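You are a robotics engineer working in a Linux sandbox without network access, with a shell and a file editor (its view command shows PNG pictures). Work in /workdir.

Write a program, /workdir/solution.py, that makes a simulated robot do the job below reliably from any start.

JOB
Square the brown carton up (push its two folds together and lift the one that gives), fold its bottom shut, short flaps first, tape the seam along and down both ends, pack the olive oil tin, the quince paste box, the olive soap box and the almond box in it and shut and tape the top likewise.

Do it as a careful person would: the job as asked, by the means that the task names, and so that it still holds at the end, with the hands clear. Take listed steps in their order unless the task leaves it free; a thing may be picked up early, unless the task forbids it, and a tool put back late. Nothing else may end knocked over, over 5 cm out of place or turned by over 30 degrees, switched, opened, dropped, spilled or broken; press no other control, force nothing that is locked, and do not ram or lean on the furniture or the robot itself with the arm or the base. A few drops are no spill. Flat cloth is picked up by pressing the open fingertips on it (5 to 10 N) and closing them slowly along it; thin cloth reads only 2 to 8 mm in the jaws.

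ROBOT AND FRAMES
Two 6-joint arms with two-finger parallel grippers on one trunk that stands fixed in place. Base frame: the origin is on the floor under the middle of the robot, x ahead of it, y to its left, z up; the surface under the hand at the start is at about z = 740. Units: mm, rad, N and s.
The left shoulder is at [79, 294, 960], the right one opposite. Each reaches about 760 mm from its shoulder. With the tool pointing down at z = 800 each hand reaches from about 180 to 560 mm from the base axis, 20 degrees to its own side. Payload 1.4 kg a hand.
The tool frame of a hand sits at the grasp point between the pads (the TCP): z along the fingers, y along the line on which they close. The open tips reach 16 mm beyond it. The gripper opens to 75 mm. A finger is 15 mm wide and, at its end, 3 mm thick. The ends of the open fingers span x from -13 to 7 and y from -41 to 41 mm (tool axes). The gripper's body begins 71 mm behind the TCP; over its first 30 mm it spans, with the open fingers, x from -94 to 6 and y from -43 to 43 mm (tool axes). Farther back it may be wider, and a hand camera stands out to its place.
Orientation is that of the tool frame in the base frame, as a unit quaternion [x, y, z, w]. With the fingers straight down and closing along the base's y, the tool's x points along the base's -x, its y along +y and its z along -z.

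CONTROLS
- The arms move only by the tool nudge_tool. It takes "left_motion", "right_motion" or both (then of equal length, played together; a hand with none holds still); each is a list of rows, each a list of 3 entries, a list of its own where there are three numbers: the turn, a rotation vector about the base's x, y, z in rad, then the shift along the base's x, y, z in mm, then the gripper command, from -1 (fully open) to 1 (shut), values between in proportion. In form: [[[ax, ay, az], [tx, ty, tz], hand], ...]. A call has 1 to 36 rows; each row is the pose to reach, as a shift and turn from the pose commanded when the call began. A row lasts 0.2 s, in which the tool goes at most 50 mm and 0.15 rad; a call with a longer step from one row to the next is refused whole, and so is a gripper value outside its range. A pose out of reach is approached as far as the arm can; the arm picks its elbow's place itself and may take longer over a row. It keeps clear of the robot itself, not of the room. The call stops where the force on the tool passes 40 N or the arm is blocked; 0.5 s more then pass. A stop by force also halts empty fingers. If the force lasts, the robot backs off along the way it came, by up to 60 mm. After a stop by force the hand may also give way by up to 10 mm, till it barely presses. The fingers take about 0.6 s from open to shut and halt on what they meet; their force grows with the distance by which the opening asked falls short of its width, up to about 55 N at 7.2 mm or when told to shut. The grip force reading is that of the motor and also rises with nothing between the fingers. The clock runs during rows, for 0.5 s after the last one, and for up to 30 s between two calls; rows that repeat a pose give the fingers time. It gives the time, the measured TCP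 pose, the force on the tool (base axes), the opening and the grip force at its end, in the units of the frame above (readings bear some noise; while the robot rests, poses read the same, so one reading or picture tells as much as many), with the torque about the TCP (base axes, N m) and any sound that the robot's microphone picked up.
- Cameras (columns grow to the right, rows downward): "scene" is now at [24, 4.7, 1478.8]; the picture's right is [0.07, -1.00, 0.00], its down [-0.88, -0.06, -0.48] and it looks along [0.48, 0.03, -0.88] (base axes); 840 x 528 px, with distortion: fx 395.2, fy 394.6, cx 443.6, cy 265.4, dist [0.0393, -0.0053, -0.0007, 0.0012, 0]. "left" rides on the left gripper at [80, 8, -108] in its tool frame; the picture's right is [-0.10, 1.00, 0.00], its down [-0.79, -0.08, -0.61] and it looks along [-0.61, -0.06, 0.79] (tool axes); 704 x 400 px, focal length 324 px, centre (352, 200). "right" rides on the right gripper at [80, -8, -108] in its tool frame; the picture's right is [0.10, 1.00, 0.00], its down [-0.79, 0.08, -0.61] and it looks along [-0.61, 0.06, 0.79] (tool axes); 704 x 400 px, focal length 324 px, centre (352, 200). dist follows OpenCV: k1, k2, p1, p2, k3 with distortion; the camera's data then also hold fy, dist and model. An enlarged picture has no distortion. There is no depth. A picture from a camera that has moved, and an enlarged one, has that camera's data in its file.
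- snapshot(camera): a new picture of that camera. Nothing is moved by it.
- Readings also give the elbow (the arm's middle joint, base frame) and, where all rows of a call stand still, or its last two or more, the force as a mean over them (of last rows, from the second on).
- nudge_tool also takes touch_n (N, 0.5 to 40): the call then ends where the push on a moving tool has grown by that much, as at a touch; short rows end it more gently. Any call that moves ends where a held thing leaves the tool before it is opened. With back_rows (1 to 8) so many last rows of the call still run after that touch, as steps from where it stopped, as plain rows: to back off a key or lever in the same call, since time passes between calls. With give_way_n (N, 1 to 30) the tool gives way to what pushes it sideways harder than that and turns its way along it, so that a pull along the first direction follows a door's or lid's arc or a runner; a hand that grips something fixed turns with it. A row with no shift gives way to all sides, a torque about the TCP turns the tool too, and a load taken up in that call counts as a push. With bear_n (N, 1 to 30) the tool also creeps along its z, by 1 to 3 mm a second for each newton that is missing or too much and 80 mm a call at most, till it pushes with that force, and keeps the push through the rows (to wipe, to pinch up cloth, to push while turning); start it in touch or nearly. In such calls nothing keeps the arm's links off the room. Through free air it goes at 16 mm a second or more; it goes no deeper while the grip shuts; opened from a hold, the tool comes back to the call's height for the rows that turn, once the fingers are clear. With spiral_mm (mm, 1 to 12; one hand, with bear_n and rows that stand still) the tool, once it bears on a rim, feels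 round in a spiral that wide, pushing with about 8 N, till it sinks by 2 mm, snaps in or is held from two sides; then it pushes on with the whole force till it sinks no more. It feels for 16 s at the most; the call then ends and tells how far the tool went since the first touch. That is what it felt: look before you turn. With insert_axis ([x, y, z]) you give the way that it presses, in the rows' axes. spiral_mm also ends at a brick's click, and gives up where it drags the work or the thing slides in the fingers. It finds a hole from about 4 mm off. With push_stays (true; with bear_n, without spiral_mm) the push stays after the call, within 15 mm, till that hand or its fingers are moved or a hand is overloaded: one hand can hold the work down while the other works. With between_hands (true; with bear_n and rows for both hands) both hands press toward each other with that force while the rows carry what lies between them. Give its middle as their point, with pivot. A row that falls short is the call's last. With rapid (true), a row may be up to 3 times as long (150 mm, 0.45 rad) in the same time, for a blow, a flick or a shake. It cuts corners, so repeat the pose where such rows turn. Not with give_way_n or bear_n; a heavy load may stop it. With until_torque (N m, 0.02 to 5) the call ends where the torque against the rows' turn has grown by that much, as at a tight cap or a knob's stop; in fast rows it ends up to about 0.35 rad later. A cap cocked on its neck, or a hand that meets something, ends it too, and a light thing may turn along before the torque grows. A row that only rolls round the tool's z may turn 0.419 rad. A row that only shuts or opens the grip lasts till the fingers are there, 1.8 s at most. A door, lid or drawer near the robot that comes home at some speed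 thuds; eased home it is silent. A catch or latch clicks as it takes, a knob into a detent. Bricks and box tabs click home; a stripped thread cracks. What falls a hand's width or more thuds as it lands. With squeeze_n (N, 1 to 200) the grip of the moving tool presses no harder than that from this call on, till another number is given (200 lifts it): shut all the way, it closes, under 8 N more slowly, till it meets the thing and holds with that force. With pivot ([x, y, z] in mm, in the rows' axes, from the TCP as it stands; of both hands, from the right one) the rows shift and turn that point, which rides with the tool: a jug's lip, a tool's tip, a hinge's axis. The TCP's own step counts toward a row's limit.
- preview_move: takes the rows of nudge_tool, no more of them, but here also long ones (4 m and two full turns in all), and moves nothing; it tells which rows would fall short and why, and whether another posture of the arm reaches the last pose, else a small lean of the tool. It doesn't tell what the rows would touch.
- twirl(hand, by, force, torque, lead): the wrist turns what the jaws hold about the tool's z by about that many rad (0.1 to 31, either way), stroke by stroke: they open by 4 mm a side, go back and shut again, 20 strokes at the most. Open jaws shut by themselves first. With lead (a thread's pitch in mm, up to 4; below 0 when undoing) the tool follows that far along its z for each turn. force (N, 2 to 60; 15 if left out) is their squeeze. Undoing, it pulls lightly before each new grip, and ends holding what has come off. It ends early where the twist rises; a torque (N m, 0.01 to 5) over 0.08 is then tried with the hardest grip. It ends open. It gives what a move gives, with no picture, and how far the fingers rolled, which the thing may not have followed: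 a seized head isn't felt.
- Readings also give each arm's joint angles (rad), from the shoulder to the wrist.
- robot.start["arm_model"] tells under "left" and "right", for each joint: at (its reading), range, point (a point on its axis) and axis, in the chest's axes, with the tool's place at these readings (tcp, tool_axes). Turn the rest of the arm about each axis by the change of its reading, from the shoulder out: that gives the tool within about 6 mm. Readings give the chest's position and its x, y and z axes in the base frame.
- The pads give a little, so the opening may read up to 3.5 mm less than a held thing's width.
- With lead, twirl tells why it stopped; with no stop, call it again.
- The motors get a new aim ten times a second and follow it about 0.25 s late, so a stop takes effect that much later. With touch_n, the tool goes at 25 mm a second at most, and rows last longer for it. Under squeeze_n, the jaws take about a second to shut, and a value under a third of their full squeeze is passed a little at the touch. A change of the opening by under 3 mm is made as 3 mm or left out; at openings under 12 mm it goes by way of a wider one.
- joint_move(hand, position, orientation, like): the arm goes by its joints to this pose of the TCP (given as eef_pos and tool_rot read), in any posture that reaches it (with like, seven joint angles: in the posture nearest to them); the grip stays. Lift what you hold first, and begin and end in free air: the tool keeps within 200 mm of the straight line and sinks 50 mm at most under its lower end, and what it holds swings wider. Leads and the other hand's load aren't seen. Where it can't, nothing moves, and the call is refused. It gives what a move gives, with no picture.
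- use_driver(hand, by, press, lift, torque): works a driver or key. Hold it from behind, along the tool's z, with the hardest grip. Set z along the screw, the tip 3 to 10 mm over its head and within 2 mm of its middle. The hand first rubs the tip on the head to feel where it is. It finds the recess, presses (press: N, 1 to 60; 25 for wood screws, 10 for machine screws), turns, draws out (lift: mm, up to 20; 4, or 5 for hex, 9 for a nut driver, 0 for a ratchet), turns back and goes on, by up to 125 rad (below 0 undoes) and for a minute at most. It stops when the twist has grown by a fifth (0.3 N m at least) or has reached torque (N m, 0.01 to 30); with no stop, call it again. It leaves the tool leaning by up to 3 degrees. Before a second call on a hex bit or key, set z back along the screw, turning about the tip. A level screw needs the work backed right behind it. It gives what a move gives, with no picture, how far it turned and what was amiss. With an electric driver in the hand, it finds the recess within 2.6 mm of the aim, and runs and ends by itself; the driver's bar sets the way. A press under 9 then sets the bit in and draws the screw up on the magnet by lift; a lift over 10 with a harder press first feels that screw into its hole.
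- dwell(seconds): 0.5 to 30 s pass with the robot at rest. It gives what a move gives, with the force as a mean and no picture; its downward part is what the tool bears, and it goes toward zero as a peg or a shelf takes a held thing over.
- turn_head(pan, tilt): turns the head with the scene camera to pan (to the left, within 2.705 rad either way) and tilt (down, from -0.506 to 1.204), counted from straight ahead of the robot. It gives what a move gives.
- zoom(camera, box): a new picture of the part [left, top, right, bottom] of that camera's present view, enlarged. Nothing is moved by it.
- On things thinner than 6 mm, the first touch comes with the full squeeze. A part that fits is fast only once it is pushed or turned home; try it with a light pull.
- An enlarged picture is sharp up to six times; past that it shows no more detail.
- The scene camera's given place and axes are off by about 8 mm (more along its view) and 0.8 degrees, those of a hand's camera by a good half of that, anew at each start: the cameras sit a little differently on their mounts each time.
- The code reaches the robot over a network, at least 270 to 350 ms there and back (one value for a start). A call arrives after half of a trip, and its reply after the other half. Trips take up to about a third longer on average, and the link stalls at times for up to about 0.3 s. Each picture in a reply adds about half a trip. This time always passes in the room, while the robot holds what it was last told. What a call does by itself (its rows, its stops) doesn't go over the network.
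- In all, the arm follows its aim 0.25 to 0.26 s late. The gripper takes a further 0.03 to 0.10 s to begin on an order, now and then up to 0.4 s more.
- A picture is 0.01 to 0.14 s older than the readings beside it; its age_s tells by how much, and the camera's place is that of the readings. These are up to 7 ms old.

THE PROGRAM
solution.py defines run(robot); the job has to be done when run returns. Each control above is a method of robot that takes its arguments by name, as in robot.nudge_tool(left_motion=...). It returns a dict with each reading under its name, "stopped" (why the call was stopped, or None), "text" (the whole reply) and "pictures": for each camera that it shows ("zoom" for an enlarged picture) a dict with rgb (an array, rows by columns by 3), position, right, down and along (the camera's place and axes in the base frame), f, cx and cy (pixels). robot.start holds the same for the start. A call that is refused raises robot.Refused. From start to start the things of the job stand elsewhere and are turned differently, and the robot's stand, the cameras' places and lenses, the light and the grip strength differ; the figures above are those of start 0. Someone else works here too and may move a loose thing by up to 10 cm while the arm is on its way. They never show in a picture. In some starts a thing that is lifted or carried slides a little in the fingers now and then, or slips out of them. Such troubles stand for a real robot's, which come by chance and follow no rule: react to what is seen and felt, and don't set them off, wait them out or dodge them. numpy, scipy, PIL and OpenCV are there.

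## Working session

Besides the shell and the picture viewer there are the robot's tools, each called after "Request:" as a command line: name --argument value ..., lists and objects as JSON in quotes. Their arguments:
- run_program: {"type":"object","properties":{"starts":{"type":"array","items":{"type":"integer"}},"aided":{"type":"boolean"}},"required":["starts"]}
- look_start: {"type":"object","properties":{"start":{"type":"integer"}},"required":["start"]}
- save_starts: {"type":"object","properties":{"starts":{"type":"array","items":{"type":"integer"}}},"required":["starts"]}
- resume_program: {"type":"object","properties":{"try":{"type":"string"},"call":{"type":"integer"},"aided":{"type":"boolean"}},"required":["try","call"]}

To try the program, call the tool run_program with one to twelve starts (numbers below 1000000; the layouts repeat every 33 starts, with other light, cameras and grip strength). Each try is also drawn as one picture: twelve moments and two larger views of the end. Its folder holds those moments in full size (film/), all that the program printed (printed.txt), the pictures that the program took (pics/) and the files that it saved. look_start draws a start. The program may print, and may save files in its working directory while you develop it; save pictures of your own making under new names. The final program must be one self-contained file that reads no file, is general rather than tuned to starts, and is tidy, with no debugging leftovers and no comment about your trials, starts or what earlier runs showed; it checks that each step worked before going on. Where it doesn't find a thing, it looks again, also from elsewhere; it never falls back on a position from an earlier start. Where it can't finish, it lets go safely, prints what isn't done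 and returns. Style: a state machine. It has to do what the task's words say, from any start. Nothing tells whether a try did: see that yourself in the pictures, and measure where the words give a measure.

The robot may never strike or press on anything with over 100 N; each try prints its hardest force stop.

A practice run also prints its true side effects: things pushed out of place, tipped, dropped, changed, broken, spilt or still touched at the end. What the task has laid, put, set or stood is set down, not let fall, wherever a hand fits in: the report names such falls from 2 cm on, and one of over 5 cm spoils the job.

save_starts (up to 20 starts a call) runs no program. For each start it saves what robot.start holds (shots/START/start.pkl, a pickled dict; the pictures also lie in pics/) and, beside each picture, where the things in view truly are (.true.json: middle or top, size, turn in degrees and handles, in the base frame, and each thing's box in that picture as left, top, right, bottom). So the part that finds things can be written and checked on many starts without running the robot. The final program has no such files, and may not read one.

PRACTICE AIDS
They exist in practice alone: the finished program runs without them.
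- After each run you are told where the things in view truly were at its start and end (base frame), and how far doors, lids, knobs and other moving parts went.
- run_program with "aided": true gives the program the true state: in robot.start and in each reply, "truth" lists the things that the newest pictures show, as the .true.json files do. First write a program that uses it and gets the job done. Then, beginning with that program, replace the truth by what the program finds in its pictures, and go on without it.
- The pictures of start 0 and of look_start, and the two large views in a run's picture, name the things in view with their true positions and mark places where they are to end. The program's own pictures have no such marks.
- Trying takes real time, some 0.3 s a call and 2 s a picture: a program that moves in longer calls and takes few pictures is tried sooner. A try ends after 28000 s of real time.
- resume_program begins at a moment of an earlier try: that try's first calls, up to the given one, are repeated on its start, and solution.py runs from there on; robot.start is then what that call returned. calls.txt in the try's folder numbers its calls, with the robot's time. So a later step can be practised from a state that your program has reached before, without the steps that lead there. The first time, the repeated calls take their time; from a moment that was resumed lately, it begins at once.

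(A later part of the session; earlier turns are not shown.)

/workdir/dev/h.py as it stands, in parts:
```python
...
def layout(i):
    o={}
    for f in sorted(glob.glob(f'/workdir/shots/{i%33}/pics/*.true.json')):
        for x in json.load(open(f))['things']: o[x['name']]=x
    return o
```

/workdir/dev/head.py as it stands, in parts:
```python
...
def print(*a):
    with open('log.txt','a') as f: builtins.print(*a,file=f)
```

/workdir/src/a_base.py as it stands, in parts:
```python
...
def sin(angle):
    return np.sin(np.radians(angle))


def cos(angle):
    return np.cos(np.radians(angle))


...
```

```bash
cd /workdir; cat dev/g.py dev/p.py; cat dev/h.py dev/t_find.py lg pm
```

```text
TAU=np.radians(15); GH=180.
GP=A(GH,38,6); GR=frame([-np.sin(TAU),0,np.cos(TAU)],y=[0,-1,0])
def gunR(psi,al):
    t=A(np.cos(psi),np.sin(psi),0); al=np.radians(al); h=t*np.cos(al)+Z*np.sin(al); m=-t*np.sin(al)+Z*np.cos(al)
    return np.array([h,m,np.cross(h,m)]).T
def lying(yaw):
    h=-A(np.cos(yaw),np.sin(yaw),0); m=A(-np.sin(yaw),np.cos(yaw),0)
    return np.array([h,m,np.cross(h,m)]).T
def load(hand,p,R,loads):
    """commanded pose for the tool at (p,R) pushing with forces at points"""
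    q,m=ik(hand,p,R); assert q is not None,(hand,p,R)
    w=sum(np.r_[np.asarray(F,float),np.cross((np.asarray(at)-p)/1000,F)] for F,at in loads)
    return fk(hand,q+jac(hand,q).T@w/STIFF)[:2]
GW=4.3
def gunpose(roller,G,F=(0,0,0),w=1):
    return load('right',roller+G@GP,G@GR,[(F,roller),(Z*GW*w,roller+G@A(130,45,0))])
def roller_now(b):
    G=b.ori('right')@GR.T; return b.pos('right')-G@GP,G
def gshow(b,tag):
    r,G=roller_now(b); print(f"{tag} t{b.r['t']:.0f} roller{r} al{np.degrees(np.arctan2(G[2,0],G[2,1])):.1f} k{G[:,2]*100} F{b.force('right')} T{A(*b.r['right_torque'])*10} w{b.width('right')}")
def gun_pick(b,c,yaw):
    L=lying(yaw); roller=A(c[0],c[1],769)-L@A(141,51,0); p=roller+L@GP
    for d in np.arange(0,0.6,0.02):
        R=Rz(d)@L@GR
        if min(ik('right',p+Z*z,R)[1] for z in (0,100))>0.05: break
    print('misalign',d,ik('right',p,R))
    b.move(right=jpath(b,'right',p+Z*100,R,OPEN,10),turn=0.73)
    b.move(right=(p,),speed=100,hold=1); b.settle(right=(p,R)); print(p); b.show('at','right'); b.snap('right')
    b.move(right=(None,None,SHUT),hold=4,squeeze_n=200); b.show('shut','right'); b.snap('right')
    b.move(right=load('right',p+Z*100,R,[(Z*GW,roller+Z*100+L@A(130,45,0))]),speed=100,hold=2); b.show('up','right'); gshow(b,'up'); b.snap(); print(b.truth.get('green tape gun')); b.snap('right')
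    b.mem['gun']=(p,R)
def tape_tools(c,yaw,zt):
    Yw=Rz(yaw); O=A(c[0],c[1],zt)
    def at(y,z,al,F=(0,0,0),x=0): return gunpose(O+Yw@A(x,y,z),gunR(yaw+np.pi/2,al),Yw@A(*F))+(SHUT,)
    return at
def where(b):
    if 'brown carton' in b.truth:
        t=T(b,''); a=np.radians(t['yaw']+90); b.mem['now']=(A(*t['centre'])+Rz(a)@X*76.7)[:2],a
    return b.mem['now']
def look(b,tag,z=True,zt=918):
    gshow(b,tag); p=b.snap(); b.carton(); g=b.truth.get('green tape gun'); m,yaw=where(b); O=A(m[0],m[1],zt)
    G=roller_now(b)[1]; psi=np.arctan2(G[1,2],G[0,2])+np.pi/2; off=None
    if g:
        d=A(*g['handles'][0])-g['centre']; al=np.degrees(np.arctan2(d[2],d@Rz(psi)@X)+0.152)
        G2=rot(Rz(psi)@X,np.radians(90-g['tilt']))@gunR(psi,al)
        r=A(*g['centre'])-G2@A(137,55,0); off=r-roller_now(b)[0]; print('    gun',Rz(-yaw)@(r-O),round(al),g['tilt'],'off',Rz(-yaw)@off,'L',Rz(-yaw)@b.force('left'),'R',Rz(-yaw)@b.force('right'))
    if z: zoomat(b.robot,'scene',p,O-Z*20,240)
    return off
def swivel(b,c,yaw,c1,yaw1,zh,y=70):
    def pose(h,t,F,z=4):
        m=c+(c1-c)*t; a=yaw+(yaw1-yaw)*t
        if h=='left': return carton_tools(m,a,zh)('left',A(0,y,z),aim(-90,50),-Z*F,75)
        p,R=finger(h,A(m[0],m[1],zh)+Rz(a)@A(-25,-75,z),0.6); return press(h,p,R,-Z*F)+(SHUT,)
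    b.move(right=jpath(b,'right',*pose('right',0,0,50)))
    b.move(right=pose('right',0,7),left=pose('left',0,10),speed=80,hold=1)
    b.move(**{h:[pose(h,t,F) for t in np.linspace(0,1.1,7)[1:]] for h,F in (('left',10),('right',7))},speed=60,turn=0.3,hold=1); b.snap(); b.carton('swivel'); b.show('swivel')
    b.move(right=pose('right',1.1,0,90),left=pose('left',1,12),speed=100,hold=1); b.snap(); b.carton('swivel')
def clamp(h,c,yaw,roll=0.0,F=0.0,gap=0.0,lift=0.0,back=0.0):
    Yw=Rz(yaw); s=SIDE[h]
    R=Yw@(Ry(np.radians(roll))@aim(-90,60) if h=='left' else aim(27-back*0.2,62,17-back*0.1))
    return press(h,tip(c+Yw@(A(0,s*(115+gap),0)+back*(A(0,0.2,0.7) if h=='left' else A(-1,0,0.4))),R),R,Yw@A(0,-s*F,lift))+(opening(60) if h=='left' else SHUT,)
def both(*poses): return {h:[clamp(h,*p) for p in poses] for h in SIDE}
def swivel(b,c,yaw,c1,yaw1,z,up=12,F=7):
    c=A(c[0],c[1],z); c1=A(c1[0],c1[1],z)
    b.move(**{h:jpath(b,h,*clamp(h,c,yaw,0,0,30,0,90)) for h in SIDE})
    b.move(**both((c,yaw,0,0,20),(c,yaw,0,0,3)),speed=100,hold=1); b.show('beside')
    b.move(**both((c,yaw,0,F)),speed=60,hold=1); b.show('clamp'); b.snap(); b.carton('clamp')
    b.move(**both((c+Z*up,yaw,0,F,0,1),*[(c+(c1-c)*t+Z*up,yaw+(yaw1-yaw)*t,0,F,0,1) for t in np.linspace(0,1,6)[1:]]),speed=80,turn=0.4,hold=1); b.snap(); b.carton('turned'); b.show('turned')
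    b.move(**both((c1-Z*4,yaw1,0,F),(c1,yaw1,0,0),(c1,yaw1,0,0,14,0,10),(c1,yaw1,0,0,20,0,110)),speed=80,hold=1); b.snap(); b.carton('free')
def holdtop(c,yaw,zt):
    put=carton_tools(c,yaw,zt-1.5)
    def hold(y,Fy=0,F=13,z=4): return put('left',A(0,y,z),aim(-90,45),(0,-Fy,-F),75)
    def side(y=10,Fy=0,F=13,z=4,x=24,az=-146,be=60): return put('left',A(x,y,z),aim(az,be),(0,-Fy,-F),0)
    return hold,side
def tape_start(b,c,yaw,zt,dx=4):
    hold,side=holdtop(c,yaw,zt); at0=tape_tools(c,yaw,zt)
    def at(y,z,al,F=(0,0,0)): return at0(y,z,al,F,x=dx)
    b.move(right=jpath(b,'right',*at(-175,40,80),12),turn=0.5,hold=2); gshow(b,'swung')
    b.move(right=at(-150,-55,88),hold=2); look(b,'before',0,zt); mark(b,'gun')
    b.move(right=at(-128,-66,88),speed=60)
    b.move(right=at(-126,-66,88,(0,6,0)),left=hold(75,6),speed=60,hold=1); look(b,'wall',0,zt)
    b.move(right=at(-126,-22,88,(0,6,2.5)),speed=50,hold=1)
    b.move(right=[at(-126,-8,86,(0,3,2.5)),at(-126,8,84,(0,2,2))],left=hold(75,3),speed=50,hold=1); look(b,'edge',0,zt)
    b.move(right=[at(-118,13,82,(0,1,0)),at(-112,12,80,(0,1,-8))],speed=60,hold=1); look(b,'over',0,zt)
    b.move(right=at(-50,12,79,(0,2,-8)),speed=50,hold=1); look(b,'top',0,zt); mark(b,'top')
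def tape_end(b,c,yaw,zt,dx=2):
    hold,side=holdtop(c,yaw,zt); at0=tape_tools(c,yaw,zt)
    def at(y,z,al,F=(0,0,0)): return at0(y,z,al,F,x=dx)
    b.move(right=at(-50,12,79,(0,2,-11)),left=[hold(75,0,0),hold(100,0,0,40),side(70,0,0,45,90,-140,60),side(30,0,0,45,100,-148,62)],speed=120,hold=1)
    b.move(right=[at(10,12,60,(0,2,-11)),at(70,12,46,(0,2,-11))],speed=50,hold=1); look(b,'top',1,zt)
    b.move(left=[side(10,0,0,35,40),side(10,0,0,10),side()],speed=100,hold=1); look(b,'side',1,zt); mark(b,'side')
    b.move(right=at(95,14,40,(0,2,-7)),speed=50,hold=1); look(b,'top',0,zt)
    b.move(right=[at(106,14,38,(0,2,-5)),at(120,8,36,(0,2,-3))],speed=50,hold=1); look(b,'edge',0,zt)
    b.move(right=[at(130,-15,36,(0,0,-2)),at(129,-20,36,(0,-5,-2))],left=[side(),side(Fy=-3)],speed=50,hold=1); look(b,'wall',0,zt)
    b.move(right=[at(129,-45,36,(0,-5,-2)),at(129,-68,42,(0,-5,-2))],speed=50,hold=1); look(b,'down',0,zt); mark(b,'down')
    for al in (48,56,64):
        b.move(right=at(129,-70,al,(0,-5,0)),speed=50,hold=1); look(b,'cut',0,zt)
    b.move(right=at(150,-65,64),left=side(),speed=50,hold=1); look(b,'off',0,zt)
    b.move(left=[side(F=0),side(10,0,0,50,90)],speed=100,hold=1)
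    b.move(right=[at(165,40,70),at(100,100,80),at(-100,100,85)],speed=120,hold=1); look(b,'away',1,zt); mark(b,'taped')
def gun_back(b):
    p,R=b.mem['gun']; G=R@GR.T; r=p-G@GP
    b.move(right=jpath(b,'right',*gunpose(r+Z*100,G),SHUT,12),turn=0.5,hold=1); b.show('over','right')
    b.move(right=[gunpose(r+Z*10,G),gunpose(r-Z*6,G,w=0)],speed=80,hold=1); b.show('down','right')
    b.move(right=[(None,None,OPEN)]*4+[(p+Z*110,R)],speed=100,hold=1); b.snap(); print(b.truth.get('green tape gun'))
def tumble(b,c,yaw,c1,yaw1,rho,F=7):
    """a quarter turn about the long axis"""
    z0,zup,z1={0:(866,900,818),90:(818,850,793)}[rho]
    def pose(t,z,F=0,gap=0,lift=0,back=0):
        a=yaw+(yaw1-yaw)*t; m=A(*(c+(c1-c)*t),z)+Rz(a)@Ry(np.radians(rho+90*t))@A(0,0,-8)
        return (m,a,-45+90*t,F,gap,lift,back)
    b.move(**{h:jpath(b,h,*clamp(h,*pose(0,z0,0,25,0,110))) for h in SIDE})
    b.move(**both(pose(0,z0,0,16,0,15),pose(0,z0,0,3)),speed=100,hold=1); b.show('beside')
    b.move(**both(pose(0,z0,F)),speed=60,hold=1); b.show('clamp'); b.snap(); b.carton('clamp')
    b.move(**both(*[pose(t,zup,F,0,1) for t in np.linspace(0,1,7)]),speed=80,turn=0.5,hold=1); b.snap(); b.carton('turned'); b.show('turned')
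    b.move(**both(pose(1,z1-4,F),pose(1,z1),pose(1,z1,0,20),pose(1,z1,0,25,0,110)),speed=80,hold=1); b.snap(); b.carton('free')
def clamp(h,c,yaw,roll=0.0,F=0.0,gap=0.0,lift=0.0,back=0.0):
    Yw=Rz(yaw); s=SIDE[h]; k=np.clip((np.degrees(yaw)-15)/38,0,1)
    R=Yw@(Ry(np.radians(roll))@aim(-90,62) if h=='left' else aim(55-28*k-back*0.2,62,17*k-back*0.1*k))
    return press(h,tip(c+Yw@(A(0,s*(115+gap),0)+back*(A(0,0.2,0.7) if h=='left' else A(-1,0,0.4))),R),R,Yw@A(0,-s*F,lift))+(opening(60) if h=='left' else SHUT,)
def tumble(b,c,yaw,c1,yaw1,rho,F=7):
    """a quarter turn about the long axis"""
    z0,zup,z1={0:(866,900,818),90:(818,850,793)}[rho]
    def pose(u,t,z,F=0,gap=0,lift=0,back=0):
        a=yaw+(yaw1-yaw)*u; m=A(*(c+(c1-c)*u),z)+Rz(a)@Ry(np.radians(rho+90*t))@A(0,0,-5)-Z*5
        return (m,a,-43+90*t,F,gap,lift,back)
    b.move(**{h:jpath(b,h,*clamp(h,*pose(0,0,z0,0,25,0,110))) for h in SIDE})
    b.move(**both(pose(0,0,z0,0,16,0,15),pose(0,0,z0,0,3)),speed=100,hold=1); b.show('beside')
    b.move(**both(pose(0,0,z0,F)),speed=60,hold=1); b.show('clamp'); b.snap(); b.carton('clamp')
    b.move(**both(*[pose(u,0,z0+12+(zup-z0-12)*u,F,0,1) for u in np.linspace(0,1,4)]),speed=80,turn=0.5,hold=1); b.snap(); b.carton('lifted')
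    b.move(**both(*[pose(1,t,zup,F,0,1) for t in np.linspace(0,0.5,4)[1:]]),speed=80,turn=0.5,hold=1); b.snap(); b.carton('half')
    b.move(**both(*[pose(1,t,zup,F,0,1) for t in np.linspace(0.5,1,4)[1:]]),speed=80,turn=0.5,hold=1); b.snap(); b.carton('turned'); b.show('turned')
    b.move(**both(pose(1,1,z1-4,F),pose(1,1,z1),pose(1,1,z1,0,20),pose(1,1,z1,0,25,0,110)),speed=80,hold=1); b.snap(); b.carton('free')
def clamp(h,c,yaw,F=0.0,gap=0.0,lift=0.0,back=0.0):
    Yw=Rz(yaw); s=SIDE[h]; k=np.clip((np.degrees(yaw)-15)/38,0,1)
    R=Yw@(aim(-80-40*k,62) if h=='left' else aim(55-25*k-back*0.15*k,60,17*k-back*0.1*k))
    t=c+Yw@(A(0,s*(113.5+gap),0)+back*(A(0,0.2,0.7) if h=='left' else A(-0.8*k,-0.2*(1-k),0.8-0.35*k)))
    return press(h,t-R@A(-6,0,16),R,Yw@A(0,-s*F,lift))+(SHUT,)
def tumble(b,c,yaw,c1,yaw1,rho,F=6):
    """a quarter turn about the long axis"""
    x0,z0,zup,x1,z1={0:(-55,863,930,-3,873),90:(-36,795,856,-24,830)}[rho]
    P0=A(*c,z0)+Rz(yaw)@X*x0; P1=A(*c1,z1)+Rz(yaw1)@X*x1; bias={h:0 for h in SIDE}
    def pose(u,z,*k):
        P=P0+(P1-P0)*u; return (A(P[0],P[1],z),yaw+(yaw1-yaw)*u)+k
    def both(*ps): return {h:[(lambda w:(w[0]-bias[h],)+w[1:])(clamp(h,*p)) for p in ps] for h in SIDE}
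    b.move(**{h:jpath(b,h,*clamp(h,*pose(0,z0,0,25,0,90))) for h in SIDE})
    b.move(**both(pose(0,z0,0,18,0,15),pose(0,z0,0,10)),speed=100,hold=1); b.show('beside')
    bias={h:b.pos(h)-b.p[h] for h in SIDE}
    b.move(**both(pose(0,z0,0,0),pose(0,z0,F)),speed=60,hold=1); b.show('clamp'); b.snap(); b.carton('clamp')
    for us in ((0.25,0.5),(0.75,1)):
        b.move(**both(*[pose(u,z0+(zup-z0)*u,F,0,0.5) for u in us]),speed=60,turn=0.4,hold=1); b.snap(); b.carton('lifted'); b.show('lifted')
    b.move(**both(pose(1,z1-8,F)),speed=50,hold=1); b.snap(); b.carton('down')
    b.move(**both(pose(1,z1),pose(1,z1,0,20),pose(1,z1,0,25,0,90)),speed=80,hold=1); b.snap(); b.carton('free')
SIZE={'olive oil tin':(123,55,38),'quince paste box':(90,56,32),'olive soap box':(80,52,30),'almond box':(88,54,38)}
def clamp(h,c,yaw,F=0.0,gap=0.0,lift=0.0,back=0.0):
    Yw=Rz(yaw); s=SIDE[h]; k=np.clip((np.degrees(yaw)-15)/38,0,1)
    R=Yw@(aim(-80-40*k,52+8*k) if h=='left' else aim(55-25*k-back*0.15*k,60,17*k-back*0.1*k))
    t=c+Yw@(A(0,s*(113.5+gap),0)+back*(A(0,0.2,0.7) if h=='left' else A(-0.8*k,-0.2*(1-k),0.8-0.35*k)))
    return press(h,t-R@A(-6,0,16),R,Yw@A(0,-s*F,lift))+(SHUT,)
def slide(b,c,yaw,c1,yaw1,z,F=6,lift=0.5):
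    bias={h:0 for h in SIDE}
    def pose(u,*k): return (A(*(c+(c1-c)*u),z),yaw+(yaw1-yaw)*u)+k
    def both(*ps): return {h:[(lambda w:(w[0]-bias[h],)+w[1:])(clamp(h,*p)) for p in ps] for h in SIDE}
    b.move(**{h:jpath(b,h,*clamp(h,*pose(0,0,25,0,90))) for h in SIDE})
    b.move(**both(pose(0,0,18,0,15),pose(0,0,10)),speed=100,hold=1); b.show('beside')
    bias={h:b.pos(h)-b.p[h] for h in SIDE}
    b.move(**both(pose(0,0,0),pose(0,F)),speed=60,hold=1); b.show('clamp'); b.snap(); b.carton('clamp')
    b.move(**both(*[pose(u,F,0,lift) for u in np.linspace(0,1,7)[1:]]),speed=60,turn=0.3,hold=2); b.snap(); b.carton('slid'); b.show('slid')
    b.move(**both(pose(1),pose(1,0,20),pose(1,0,25,0,90)),speed=80,hold=1); b.snap(); b.carton('free')
def upright(h,t,R0,least=0.0,margin=0.12):
    """R0 leaned outward as little as needed to put the tips at t"""
    d=unit(A(t[0]-60,t[1]-300*SIDE[h],0))
    for tilt in np.arange(least,1.25,0.02):
        R=rot(np.cross(d,Z),tilt)@R0
        if ik(h,tip(t,R),R)[1]>margin: break
    return tip(t,R),R
def good(b,name):
    t=b.truth[name]; return A(*t['centre']),np.radians(t['yaw'])
def gsay(b,tag,*names):
    b.snap(); print('   ',tag,*[f"{n.split()[-2]} {t['centre']} y{t['yaw']} t{t['tilt']};" for n,t in b.truth.items() if n in (names or SIZE) or n=='brown carton'])
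def draw(b,name,to,F=8,h='left'):
    c,a=good(b,name); top=TABLE+SIZE[name][2]
    def pose(u,z,F=0):
        q=c[:2]+(to-c[:2])*u; t=A(q[0],q[1],z); p,R=upright(h,t,Rz(np.arctan2(t[1]-300*SIDE[h],t[0]-60))@DOWN,0.5,0.25)
        return press(h,p,R,-Z*F+A(*unit(to-c[:2]),0)*F*0.4*(0<u))+(SHUT,)
    b.move(**{h:jpath(b,h,*pose(0,top+70))})
    b.move(**{h:pose(0,top+15)},speed=100,hold=1); b.show('above',h)
    b.move(**{h:pose(0,top,F)},speed=60,hold=1); b.show('on',h)
    b.move(**{h:[pose(u,top,F) for u in np.linspace(0.01,1,6)]},speed=60,hold=1); b.show('drawn',h); gsay(b,'drawn',name)
    b.move(**{h:[pose(1,top),pose(1,top+70)]},speed=100,hold=1)
TILT=0.07
def hand_for(yaw): return Rz(yaw)@Ry(-TILT)@DOWN
def take(b,name,sq=20):
    c,a=good(b,name); top=TABLE+SIZE[name][2]; h='left'; t=A(c[0],c[1],top-18)
    az=np.arctan2(c[1]-300,c[0]-60); a=az+(a-az+np.pi/2)%np.pi-np.pi/2; R0=hand_for(a)
    b.move(left=jpath(b,h,*upright(h,t+Z*90,R0),OPEN))
    w=upright(h,t+Z*30,R0); b.move(left=w,speed=100,hold=1); b.settle(left=w); bias=b.p[h]-w[0]; b.snap('left')
    p,R=upright(h,t,R0); b.move(left=(p+bias,R),speed=60,hold=1); b.show('at',h); print(p)
    b.move(left=(None,None,SHUT),hold=5,squeeze_n=sq); b.show('shut',h)
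    b.move(left=upright(h,t+Z*60,R0),speed=100,hold=1); b.show('up',h); gsay(b,'up',name)
def stow(b,name,c,yaw,x,floor,y=-12):
    h='left'; H=SIZE[name][2]; R0=hand_for(yaw-np.pi/2)
    def at(x,z,y=y): return upright(h,A(c[0],c[1],z+H-18)+Rz(yaw)@A(x,y,0),R0)
    p=b.p[h]+b.R[h][:,2]*16
    b.move(left=[upright(h,A(p[0],max(p[1],c[1]+200),930+H-18),R0)],turn=0.5)
    b.move(left=[at(0,935,100),at(0,935)],speed=120,hold=1); b.show('high',h); b.snap('left')
    b.move(left=[at(0,880),at(0,840)],speed=100,hold=1); b.settle(left=at(0,840),n=1); bias=b.p[h]-at(0,840)[0]; b.show('in',h); gsay(b,'in',name); b.snap('left')
    def bi(w): return (w[0]+bias,w[1])
    b.move(left=[bi(at(0,max(798,floor+15))),bi(at(x,max(795,floor+12))),bi(at(x,floor+8))],speed=60,hold=1); b.show('low',h); gsay(b,'low',name)
    b.move(left=bi(at(x,floor-15)),speed=40,hold=1); b.show('down',h); print(at(x,floor)[0])
    b.move(left=[bi(at(x,floor))+(opening(SIZE[name][1]+9),)],hold=3,squeeze_n=200); b.show('open',h); gsay(b,'open',name)
    b.move(left=[bi(at(x,floor+25)),bi(at(x*0.3,floor+45)),at(0,860),at(0,920),at(0,920,200)],speed=100,hold=1); gsay(b,'out')
TILT=0.12
def box(b):
    t=T(b,''); a=np.radians(t['yaw']+90); return (A(*t['centre'])-Rz(a)@X*76.7)[:2],a
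def stow(b,name,c,yaw,s,floor,y=-24):
    h='left'; H=SIZE[name][2]; R0=hand_for(yaw-np.pi/2)
    def at(x,z,y=y,lean=0): 
        t=A(c[0],c[1],z+H-17)+Rz(yaw)@A(x,y,0)
        if not lean: return upright(h,t,R0)
        R=rot(Rz(yaw)@Y,-lean)@R0; return tip(t,R),R
    p=b.p[h]+b.R[h][:,2]*16; L=(0.29 if s>0 else -0.19); x=(42 if s>0 else -35)
    b.move(left=[upright(h,A(p[0],max(p[1],c[1]+200),930+H-18),R0)],turn=0.5)
    b.move(left=[at(0,935,100),at(0,935,-10)],speed=120,hold=1); b.show('high',h)
    b.move(left=[at(0,880,-10),at(0,845,-15)],speed=100,hold=1); bias=b.p[h]-b.pos(h); b.show('in',h); gsay(b,'in',name)
    def bi(w): return (w[0]+bias,w[1])
    b.move(left=[bi(at(10*s,830,lean=L/2)),bi(at(x,max(802,floor+22),lean=L))],speed=60,hold=1); b.show('side',h); gsay(b,'side',name)
    b.move(left=[bi(at(x,floor+8,lean=L)),bi(at(x-2*s,floor-8,lean=L))],speed=40,hold=1); b.show('down',h); print(at(x,floor+7,lean=L)[0]); gsay(b,'down',name)
    b.move(left=[at(x-4*s,floor+4,lean=L)+(opening(SIZE[name][1]+9),)],hold=3,squeeze_n=200); b.show('open',h); gsay(b,'open',name)
    b.move(left=[at(x-8*s,floor+30,lean=L*0.9),at(10*s,max(floor+50,835),lean=L/3),at(0,870,-10),at(0,920,-10),at(0,920,200)],speed=100,hold=1); gsay(b,'out')
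def shorts(b,c,yaw,zh,over=(152,152)):
    put=carton_tools(c,yaw,zh); I=np.interp; top=dict(zip(SIDE,over))
    def pose(h,deg,F=0,off=0,r=None):
        deg=min(deg,top[h]); n=-Y*SIDE[h]; p,out=arc(-n*112-Z*3.5,n,deg,r or I(deg,[90,150],[56,46]),off)
        az=-90 if h=='left' else I(deg,[0,90],[55,65])
        return put(h,p,aim(az,I(deg,[0,45,90,150],[52,43,32,18])),-out*F)
    b.move(**{h:jpath(b,h,*pose(h,0,0,30)) for h in SIDE},hold=1)
    b.move(**{h:[pose(h,d,I(min(d,top[h]),[0,15,50,90,150],[0,6,5,4,6])) for d in np.linspace(0,max(over),12)] for h in SIDE},speed=80,hold=15); b.snap(); b.carton('over'); b.show('over')
    b.move(**{h:[pose(h,d) for d in np.linspace(max(over),90,4)]+[pose(h,70,0,70,30)] for h in SIDE},speed=100,hold=1); b.snap(); b.carton('free')
def where(b):
    if 'brown carton' in b.truth:
        t=T(b,''); a=np.radians(t['yaw']+90); b.mem['now']=(A(*t['centre'])-Rz(a)@X*76.7)[:2],a
    return b.mem['now']
def slide(b,c,yaw,c1,yaw1,z,F=6,lift=0.5,lever=0):
    bias={h:0 for h in SIDE}
    def pose(u,e,*k): return (A(*(c+(c1-c)*u+e[:2]),z),yaw+(yaw1-yaw)*u)+k
    def one(h,u,e,*k):
        m,a,*k=pose(u,e,*k); w=clamp(h,m-Rz(a)@X*lever*(h=='left'),a,*k); return (w[0]-bias[h]-Rz(a)@X*SIDE[h]*113*e[2],)+w[1:]
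    def both(*ps): return {h:[one(h,*p) for p in ps] for h in SIDE}
    def felt():
        l,r=[b.pos(h)+b.ori(h)@A(-6,0,16) for h in SIDE]; return A(*(l+r)[:2]/2,np.arctan2(r[0]-l[0],l[1]-r[1]))
    e=np.zeros(3)
    b.move(**{h:jpath(b,h,*one(h,0,e,0,25,0,90)) for h in SIDE})
    b.move(**both((0,e,0,18,0,15),(0,e,0,10)),speed=100,hold=1); b.show('beside')
    bias={h:b.pos(h)-b.p[h] for h in SIDE}
    b.move(**both((0,e,0,0),(0,e,F)),speed=60,hold=1); b.show('clamp'); b.snap(); b.carton('clamp')
    f0=felt(); D=A(*(c1-c),yaw1-yaw); u0=0
    for u in (0.35,0.7,1,1,1):
        b.move(**both(*[(v,e,F,0,lift) for v in np.linspace(u0,u,3)[1:]]),speed=60,turn=0.3,hold=1); u0=u
        err=f0+D*u-felt(); print(u,err*[1,1,57.3],e*[1,1,57.3])
        if u==1 and np.hypot(*err[:2])<4 and abs(err[2])<0.025: break
        e=np.clip(e+err*[0.8,0.8,1.2],[-35,-35,-0.3],[35,35,0.3])
    b.snap(); b.carton('slid'); b.show('slid'); e=0*e
    b.move(**both((1,e),(1,e,0,20),(1,e,0,25,0,90)),speed=80,hold=1); b.snap(); b.carton('free')
def astride(b,c,yaw,zh,y=75,F=13):
    put=carton_tools(c,yaw,zh)
    def at(x,z,F=0): return put('left',A(x,y,z),aim(-90,45),-Z*F,75)
    b.move(left=jpath(b,'left',*at(0,100)),hold=1); b.show('above','left')
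    b.move(left=[at(0,50),at(0,8,6),at(0,4,F)],speed=80,hold=1); b.snap(); b.carton('astride'); b.show('astride','left')

def tape(b,c,yaw,zt):
    hold,side=holdtop(c,yaw,zt); at0=tape_tools(c,yaw,zt); off=np.zeros(3); Yw=Rz(yaw); O=A(*c,zt)
    def at(y,z,al,F=(0,0,0)): return at0(y-off[1],z-off[2],al,F,x=-off[0]-2)
    def felt(): return Yw.T@(roller_now(b)[0]-O)+off
    b.move(right=jpath(b,'right',*at(-175,50,80),12),turn=0.5,hold=2)
    b.move(right=at(-150,30,86),hold=2); off=Yw.T@look(b,'hover',0,zt); mark(b,'gun')
    b.move(right=[at(-152,-50,88),at(-145,-58,88)],speed=80,hold=1); print(felt())
    b.move(right=at(-128,-62,88),speed=60)
    b.move(right=at(-126,-62,88,(0,6,0)),left=hold(75,6),speed=60,hold=1); look(b,'wall',0,zt); wall=felt(); print(wall)
    b.move(right=at(-126,-22,88,(0,6,2.5)),speed=50,hold=1); look(b,'up',0,zt)
    for z in (10,18,26):
        b.move(right=[at(-126,z-18,86,(0,3,2.5)),at(-126,z,84,(0,2.5,2))],left=hold(75,3),speed=50,hold=1); look(b,'edge',0,zt); print(felt())
        if felt()[1]>wall[1]+14: break
    b.move(right=[at(-108,z+6,82,(0,2,0)),at(-102,12,80,(0,1.5,-8))],speed=60,hold=1); look(b,'over',0,zt)
    b.move(right=at(-50,12,79,(0,2,-8)),speed=50,hold=1); look(b,'top',0,zt); mark(b,'top'); print(felt())
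    b.move(right=at(-50,12,79,(0,2,-11)),left=[hold(75,0,0),hold(100,0,0,40),side(70,0,0,45,90,-140,60),side(30,0,0,45,100,-148,62)],speed=120,hold=1)
    b.move(right=[at(10,12,60,(0,2,-11)),at(70,12,46,(0,2,-11))],speed=50,hold=1); look(b,'top',1,zt)
    b.move(left=[side(10,0,0,35,40),side(10,0,0,10),side()],speed=100,hold=1); look(b,'side',1,zt); mark(b,'side')
    b.move(right=at(95,14,40,(0,2,-7)),speed=50,hold=1); look(b,'top',0,zt)
    b.move(right=[at(106,14,38,(0,2,-5)),at(120,8,36,(0,2,-3))],speed=50,hold=1); look(b,'edge',0,zt)
    b.move(right=[at(130,-15,36,(0,0,-2)),at(129,-20,36,(0,-5,-2))],left=[side(),side(Fy=-3)],speed=50,hold=1); look(b,'wall',0,zt)
    b.move(right=[at(129,-45,36,(0,-5,-2)),at(129,-64,41,(0,-5,-2))],speed=50,hold=1); look(b,'down',0,zt); mark(b,'down')
    for al in (48,56,64):
        b.move(right=at(129,-64,al,(0,-5,0)),speed=50,hold=1); look(b,'cut',0,zt)
        if 'snap' in b.r['text']: break
    b.move(right=at(150,-60,al),left=side(),speed=50,hold=1); look(b,'off',0,zt)
    b.move(left=[side(F=0),side(10,0,0,50,90)],speed=100,hold=1)
    b.move(right=[at(165,40,70),at(100,100,80),at(-100,100,85)],speed=120,hold=1); look(b,'away',1,zt); mark(b,'taped')
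import sys,json,glob,os,re,time,importlib
sys.path.insert(0,'/workdir')
import numpy as np, cv2
from PIL import Image
np.set_printoptions(suppress=True,precision=1,linewidth=170)
def src(*parts):
    g=sys._getframe(1).f_globals
    for p in parts: exec(compile(open(f'/workdir/src/{p}.py').read(),f'/workdir/src/{p}.py','exec'),g)
def load(path):
    p=json.load(open(path.replace('.png','.json'))); p['rgb']=np.array(Image.open(path).convert('RGB')); return p
def save(ims,cols=3,name='/workdir/m.png',w=None):
    if w: ims=[cv2.resize(i,(w,int(i.shape[0]*w/i.shape[1])),interpolation=cv2.INTER_AREA) for i in ims]
    ims=[np.dstack([i]*3) if i.ndim==2 else i for i in ims]
    H=max(i.shape[0] for i in ims);W=max(i.shape[1] for i in ims)
    M=np.zeros((H*((len(ims)+cols-1)//cols),W*cols,3),np.uint8)
    for k,i in enumerate(ims): M[k//cols*H:k//cols*H+i.shape[0],k%cols*W:k%cols*W+i.shape[1]]=i
    Image.fromarray(M).save(name)
def label(im,t,at=(3,12)):
    im=np.ascontiguousarray(im); cv2.putText(im,str(t),at,0,0.42,(0,0,0),3); cv2.putText(im,str(t),at,0,0.42,(255,255,0),1); return im
def layout(i):
    o={}
    for f in sorted(glob.glob(f'/workdir/shots/{i%33}/pics/*.true.json')):
        for x in json.load(open(f))['things']: o[x['name']]=x
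    return o
from t_cal import *
src('c_find')
def outline(im,v,solids,col=(255,0,255)):
    c,_=cv2.findContours(v.mask(solids).astype(np.uint8),cv2.RETR_LIST,cv2.CHAIN_APPROX_NONE); cv2.drawContours(im,c,-1,col,1)
def err(p,t,per=180): return 'None' if p is None else f'{vec(p.x-t[0],p.y-t[1],wrap(p.yaw-t[2],per))}'
if __name__=='__main__':
  ims=[]
  for d in sorted(glob.glob('/workdir/runs/085*')):
    f=sorted(glob.glob(d+'/pics/*_scene.png'))[-1]; n=int(d.split('start')[1]); L=layout(n); D=load(f); m=np.load(d+'/mount.npy')
    t0=time.time(); v=View(D,m,white_point(Picture(D,m))); tb=find_table(v); im=v.rgb.copy()
    g,fl=find_flat(v); t=L['brown carton']; tr=Place(*t['centre'][:2],t['yaw']).shifted(75,0,90)
    o=f'{n} {vec(*tb)} flat {g:.2f}{err(fl,tr,360)}'; S=placed(fl,[FLAT])
    off=1-v.mask(placed(tb,[block((-20,-1300,740),(520,20,790))]))
    g,gun=find_gun(v,np.maximum(off,v.mask(S,2))); r,G=lying_gun(gun); S+=[r+P@G.T for P in (ROLL,HANDLE,ROLLER)]; o+=f' gun {g:.2f} {vec(*gun.shifted(141,-51,-180))}'
    for good in (ALMOND,TIN,QUINCE,SOAP):
        g,p=find_good(v,good,np.maximum(off,v.mask(S,2))); t=L[good.name]; o+=f' {g:.2f}{err(p,(*t["centre"][:2],t["yaw"]))}'; S+=placed(p,[good.solid()])
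    print(o,f'{time.time()-t0:.1f}s'); outline(im,v,S); ims.append(label(im[40:380,230:],n))
  save(ims,3)
#!/bin/bash
d=$(ls -d /workdir/runs/* | tail -1); echo $d; cat $d/log.txt | cut -c1-220 | tail -${1:-60}
#!/bin/bash
# pm n cols width [pattern]: montage of last n pictures of last run
d=$(ls -d /workdir/runs/* | tail -1); python3 /workdir/montage.py /workdir/m.png ${2:-3} ${3:-520} $(ls $d/pics/*.png | grep -v 000_ | grep "${4:-png}" | tail -${1:-9})
```

```bash
cd /workdir/dev; python3 t_find.py; cat head.py | head -40; cat ../src/x_cal.py; ls ../runs/085_start1 ../runs/085_start1/pics; python3 - <<'E'
from h import *
for i in range(33):
    L=layout(i); t=L['brown carton']; a=np.radians(t['yaw'])
    o=f"{i} flat {t['centre'][0]+75*np.cos(a):.0f},{t['centre'][1]+75*np.sin(a):.0f},{t['yaw']+90:.0f}"
    for n in ('olive oil tin','quince paste box','olive soap box','almond box','green tape gun'):
        if n in L: g=L[n]; o+=f" | {g['centre'][0]:.0f},{g['centre'][1]:.0f},{g['yaw']:.0f}"
    print(o,[ (n,np.round(g['centre']).tolist()) for n,g in L.items() if 'carton' not in n and 'box' not in n and 'tin' not in n and 'gun' not in n][:1] if i<2 else '')
E
```

```text
1 [276.2 327.5   1.5] flat 0.88[-58.1 852.8 166.2] gun 0.00 [ 513.3 -235.4  -90.5] 0.98[-0.2 -1.5  0. ] 0.58[-7.   0.9 -2. ] 0.75[ 1.8  0.8 -1.5] 0.38[  49.  -507.5   55. ] 0.6s
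10 [215.7 391.9   0.2] flat 0.83[-89.2 951.3 -43.8] gun 0.00 [ 462.1 -295.9  -40. ] 0.97[-0.2 -0.1 -2. ] 0.88[ 0.  -3.5  1.8] 0.66[ 0.6  0.6 -3. ] 0.31[   4.  -154.1   52.8] 0.5s
13 [260.2 326.9   1.8] flat 0.89[-118.9  888.5  100. ] gun 0.00 [ 586.2 -320.3   12.5] 0.97[ 0.5 -0.1  0.8] 0.91[-0.9  0.   0.2] 0.82[-0.9  0.   0.5] 0.47[ 163.5 -398.   -13. ] 0.6s
16 [308. 432.   0.] flat 0.95[-36.3 928.4  57.4] gun 0.00 [ 532.8 -284.4  109. ] 0.83[-2.9 -0.6 -1. ] 0.87[-0.8 -2.5 -0.8] 0.72[-1.5  0.5 -3. ] 0.31[ 249.5 -267.    52. ] 0.4s
19 [223.1 444.7  -0.8] flat 0.96[-77.9 859.   12. ] gun 0.00 [ 517.8 -234.4  -20. ] 0.96[-0.8 -1.5 -0.5] 0.88[ 2.8 -0.9  1. ] 0.85[ 0.4  0.4 -0.5] 0.47[-141.8 -305.   -49.5] 0.5s
22 [260. 544.   0.] flat 0.99[ 1.1 -1.8  0.4] gun 0.67 [ 541.2 -453.2   -5. ] 0.99[ 0.8  0.6 -1.5] 0.87[0.9 2.  1. ] 0.82[-0.8 -0.9 -1.5] 0.60[ 183.  -135.4   75.5] 0.5s
4 [223.3 331.2   0.3] flat 0.99[-1.4 -2.6 -0.2] gun 0.71 [ 558.2 -725.2   20. ] 0.93[ 2.6  0.  -2.5] 0.69[-1.4 -4.  -1.2] 0.88[-0.4  2.4  0.8] 0.48[ 106.  -495.   -39.2] 0.5s
7 [226.8 377.2   1.8] flat 0.86[-90.4 923.8 172. ] gun 0.00 [ 513.2 -247.6  -44. ] 0.97[-0.4  0.2  1. ] 0.36[198. 404. -26.] 0.80[-3.1  1.8 -1.5] 0.35[-160.8 -280.    42. ] 0.5s
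import json, os, time
def proj(p,X):
    d=np.array(X,float)-np.array(p['position'])
    z=d@np.array(p['along'])
    return p['cx']+p['f']*(d@np.array(p['right']))/z, p['cy']+p['f']*(d@np.array(p['down']))/z
def zoomat(robot,cam,p,X,w):
    u,v=proj(p,X)
    H,W=p['rgb'].shape[:2]
    h=w*H/W
    u=min(max(u,w/2),W-w/2); v=min(max(v,h/2),H-h/2)
    return robot.zoom(camera=cam,box=[int(u-w/2),int(v-h/2),int(u+w/2),int(v+h/2)])
def quat(R): return [float(v) for v in Ro.from_matrix(R).as_quat()]
def jm(robot,hand,p,R):
    print('jm',hand,p,ik(hand,p,R))
    return robot.joint_move(hand=hand,position=[float(v) for v in p],orientation=quat(R))
def camrot(hand):
    s=SIDE[hand]
    a=np.array([-0.61,-0.06*s,0.79]);a/=np.linalg.norm(a)
    r=np.array([-0.10*s,1.0,0.0]);r-=a*(r@a);r/=np.linalg.norm(r)
    return np.array([r,np.cross(a,r),a]).T, np.array([80,8*s,-108.])
def viewpose(hand,eye,target,zmin=830):
    """tool pose with the camera at eye looking at target (target in upper part of the picture)"""
    C,t=camrot(hand)
    eye=np.array(eye,float);a=np.array(target,float)-eye;a/=np.linalg.norm(a)
    best=None
    for roll in np.arange(0,6.28,0.1):
      for off in [0.15,0.3]:
        F=frame(a,x=[0.3,0.2,0.9])@Rz(roll)@Rx(-off)
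        R=F@C.T;p=eye-R@t
        q,m=ik(hand,p,R)
        if q is None: continue
        pts=[p+R@v for v in ([0,41,16],[0,-41,16],[-94,43,-71],[-94,-43,-71],[100,0,-110],[-80,0,-200])]
        if min(v[2] for v in pts)<zmin: continue
        if best is None or m>best[0]: best=(m,p,R)
    return best
import builtins
def print(*a):
    with open('log.txt','a') as f: builtins.print(*a,file=f)

def run(robot):
    arms=Arms(robot)
    arms.travel(REST,lambda P:np.full(len(P),820.))
    robot.turn_head(pan=0,tilt=1.07)
    p=Picture(robot.snapshot(camera='scene')['pictures']['scene'])
    u,v=p.project(vec(715,23,770))
    for w in (130,260): robot.zoom(camera='scene',box=[int(u-w/2),int(v-w*.314),int(u+w/2),int(v+w*.314)])
    arms.travel({'left':tips_at(vec(620,60,850),aim(-20,40),OPEN)},lambda P:np.full(len(P),820.))
    robot.snapshot(camera='left')
    robot.turn_head(pan=0,tilt=0.6); robot.snapshot(camera='scene')
../runs/085_start1:
calls.txt
film
film.png
mount.npy
pics
printed.txt
solution.py
truth.json

../runs/085_start1/pics:
000_left.json
000_left.png
000_right.json
000_right.png
000_scene.json
000_scene.png
004_scene.json
004_scene.png
006_scene.json
006_scene.png
008_scene.json
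008_scene.png
010_scene.json
010_scene.png
012_scene.json
012_scene.png
0 flat 471,-182,-7 | 370,119,-137 | 375,277,-141 | 511,151,176 | 498,296,-114 []
1 flat 514,-268,14 | 690,-1,-112 | 633,166,180 | 511,106,140 | 580,0,-174 [('spindle block', [500.0, 688.0, 755.0])]
2 flat 503,-334,-39 | 391,-94,-163 | 549,97,21 | 603,-84,-171 | 680,38,25 
3 flat 480,-161,25 | 487,156,33 | 422,323,-180 | 668,104,-172 | 673,267,-62 
4 flat 403,-379,19 | 398,-88,80 | 445,65,-12 | 560,125,-59 | 325,64,-83 Traceback (most recent call last):
  File "<stdin>", line 3, in <module>
KeyError: 'brown carton'
```

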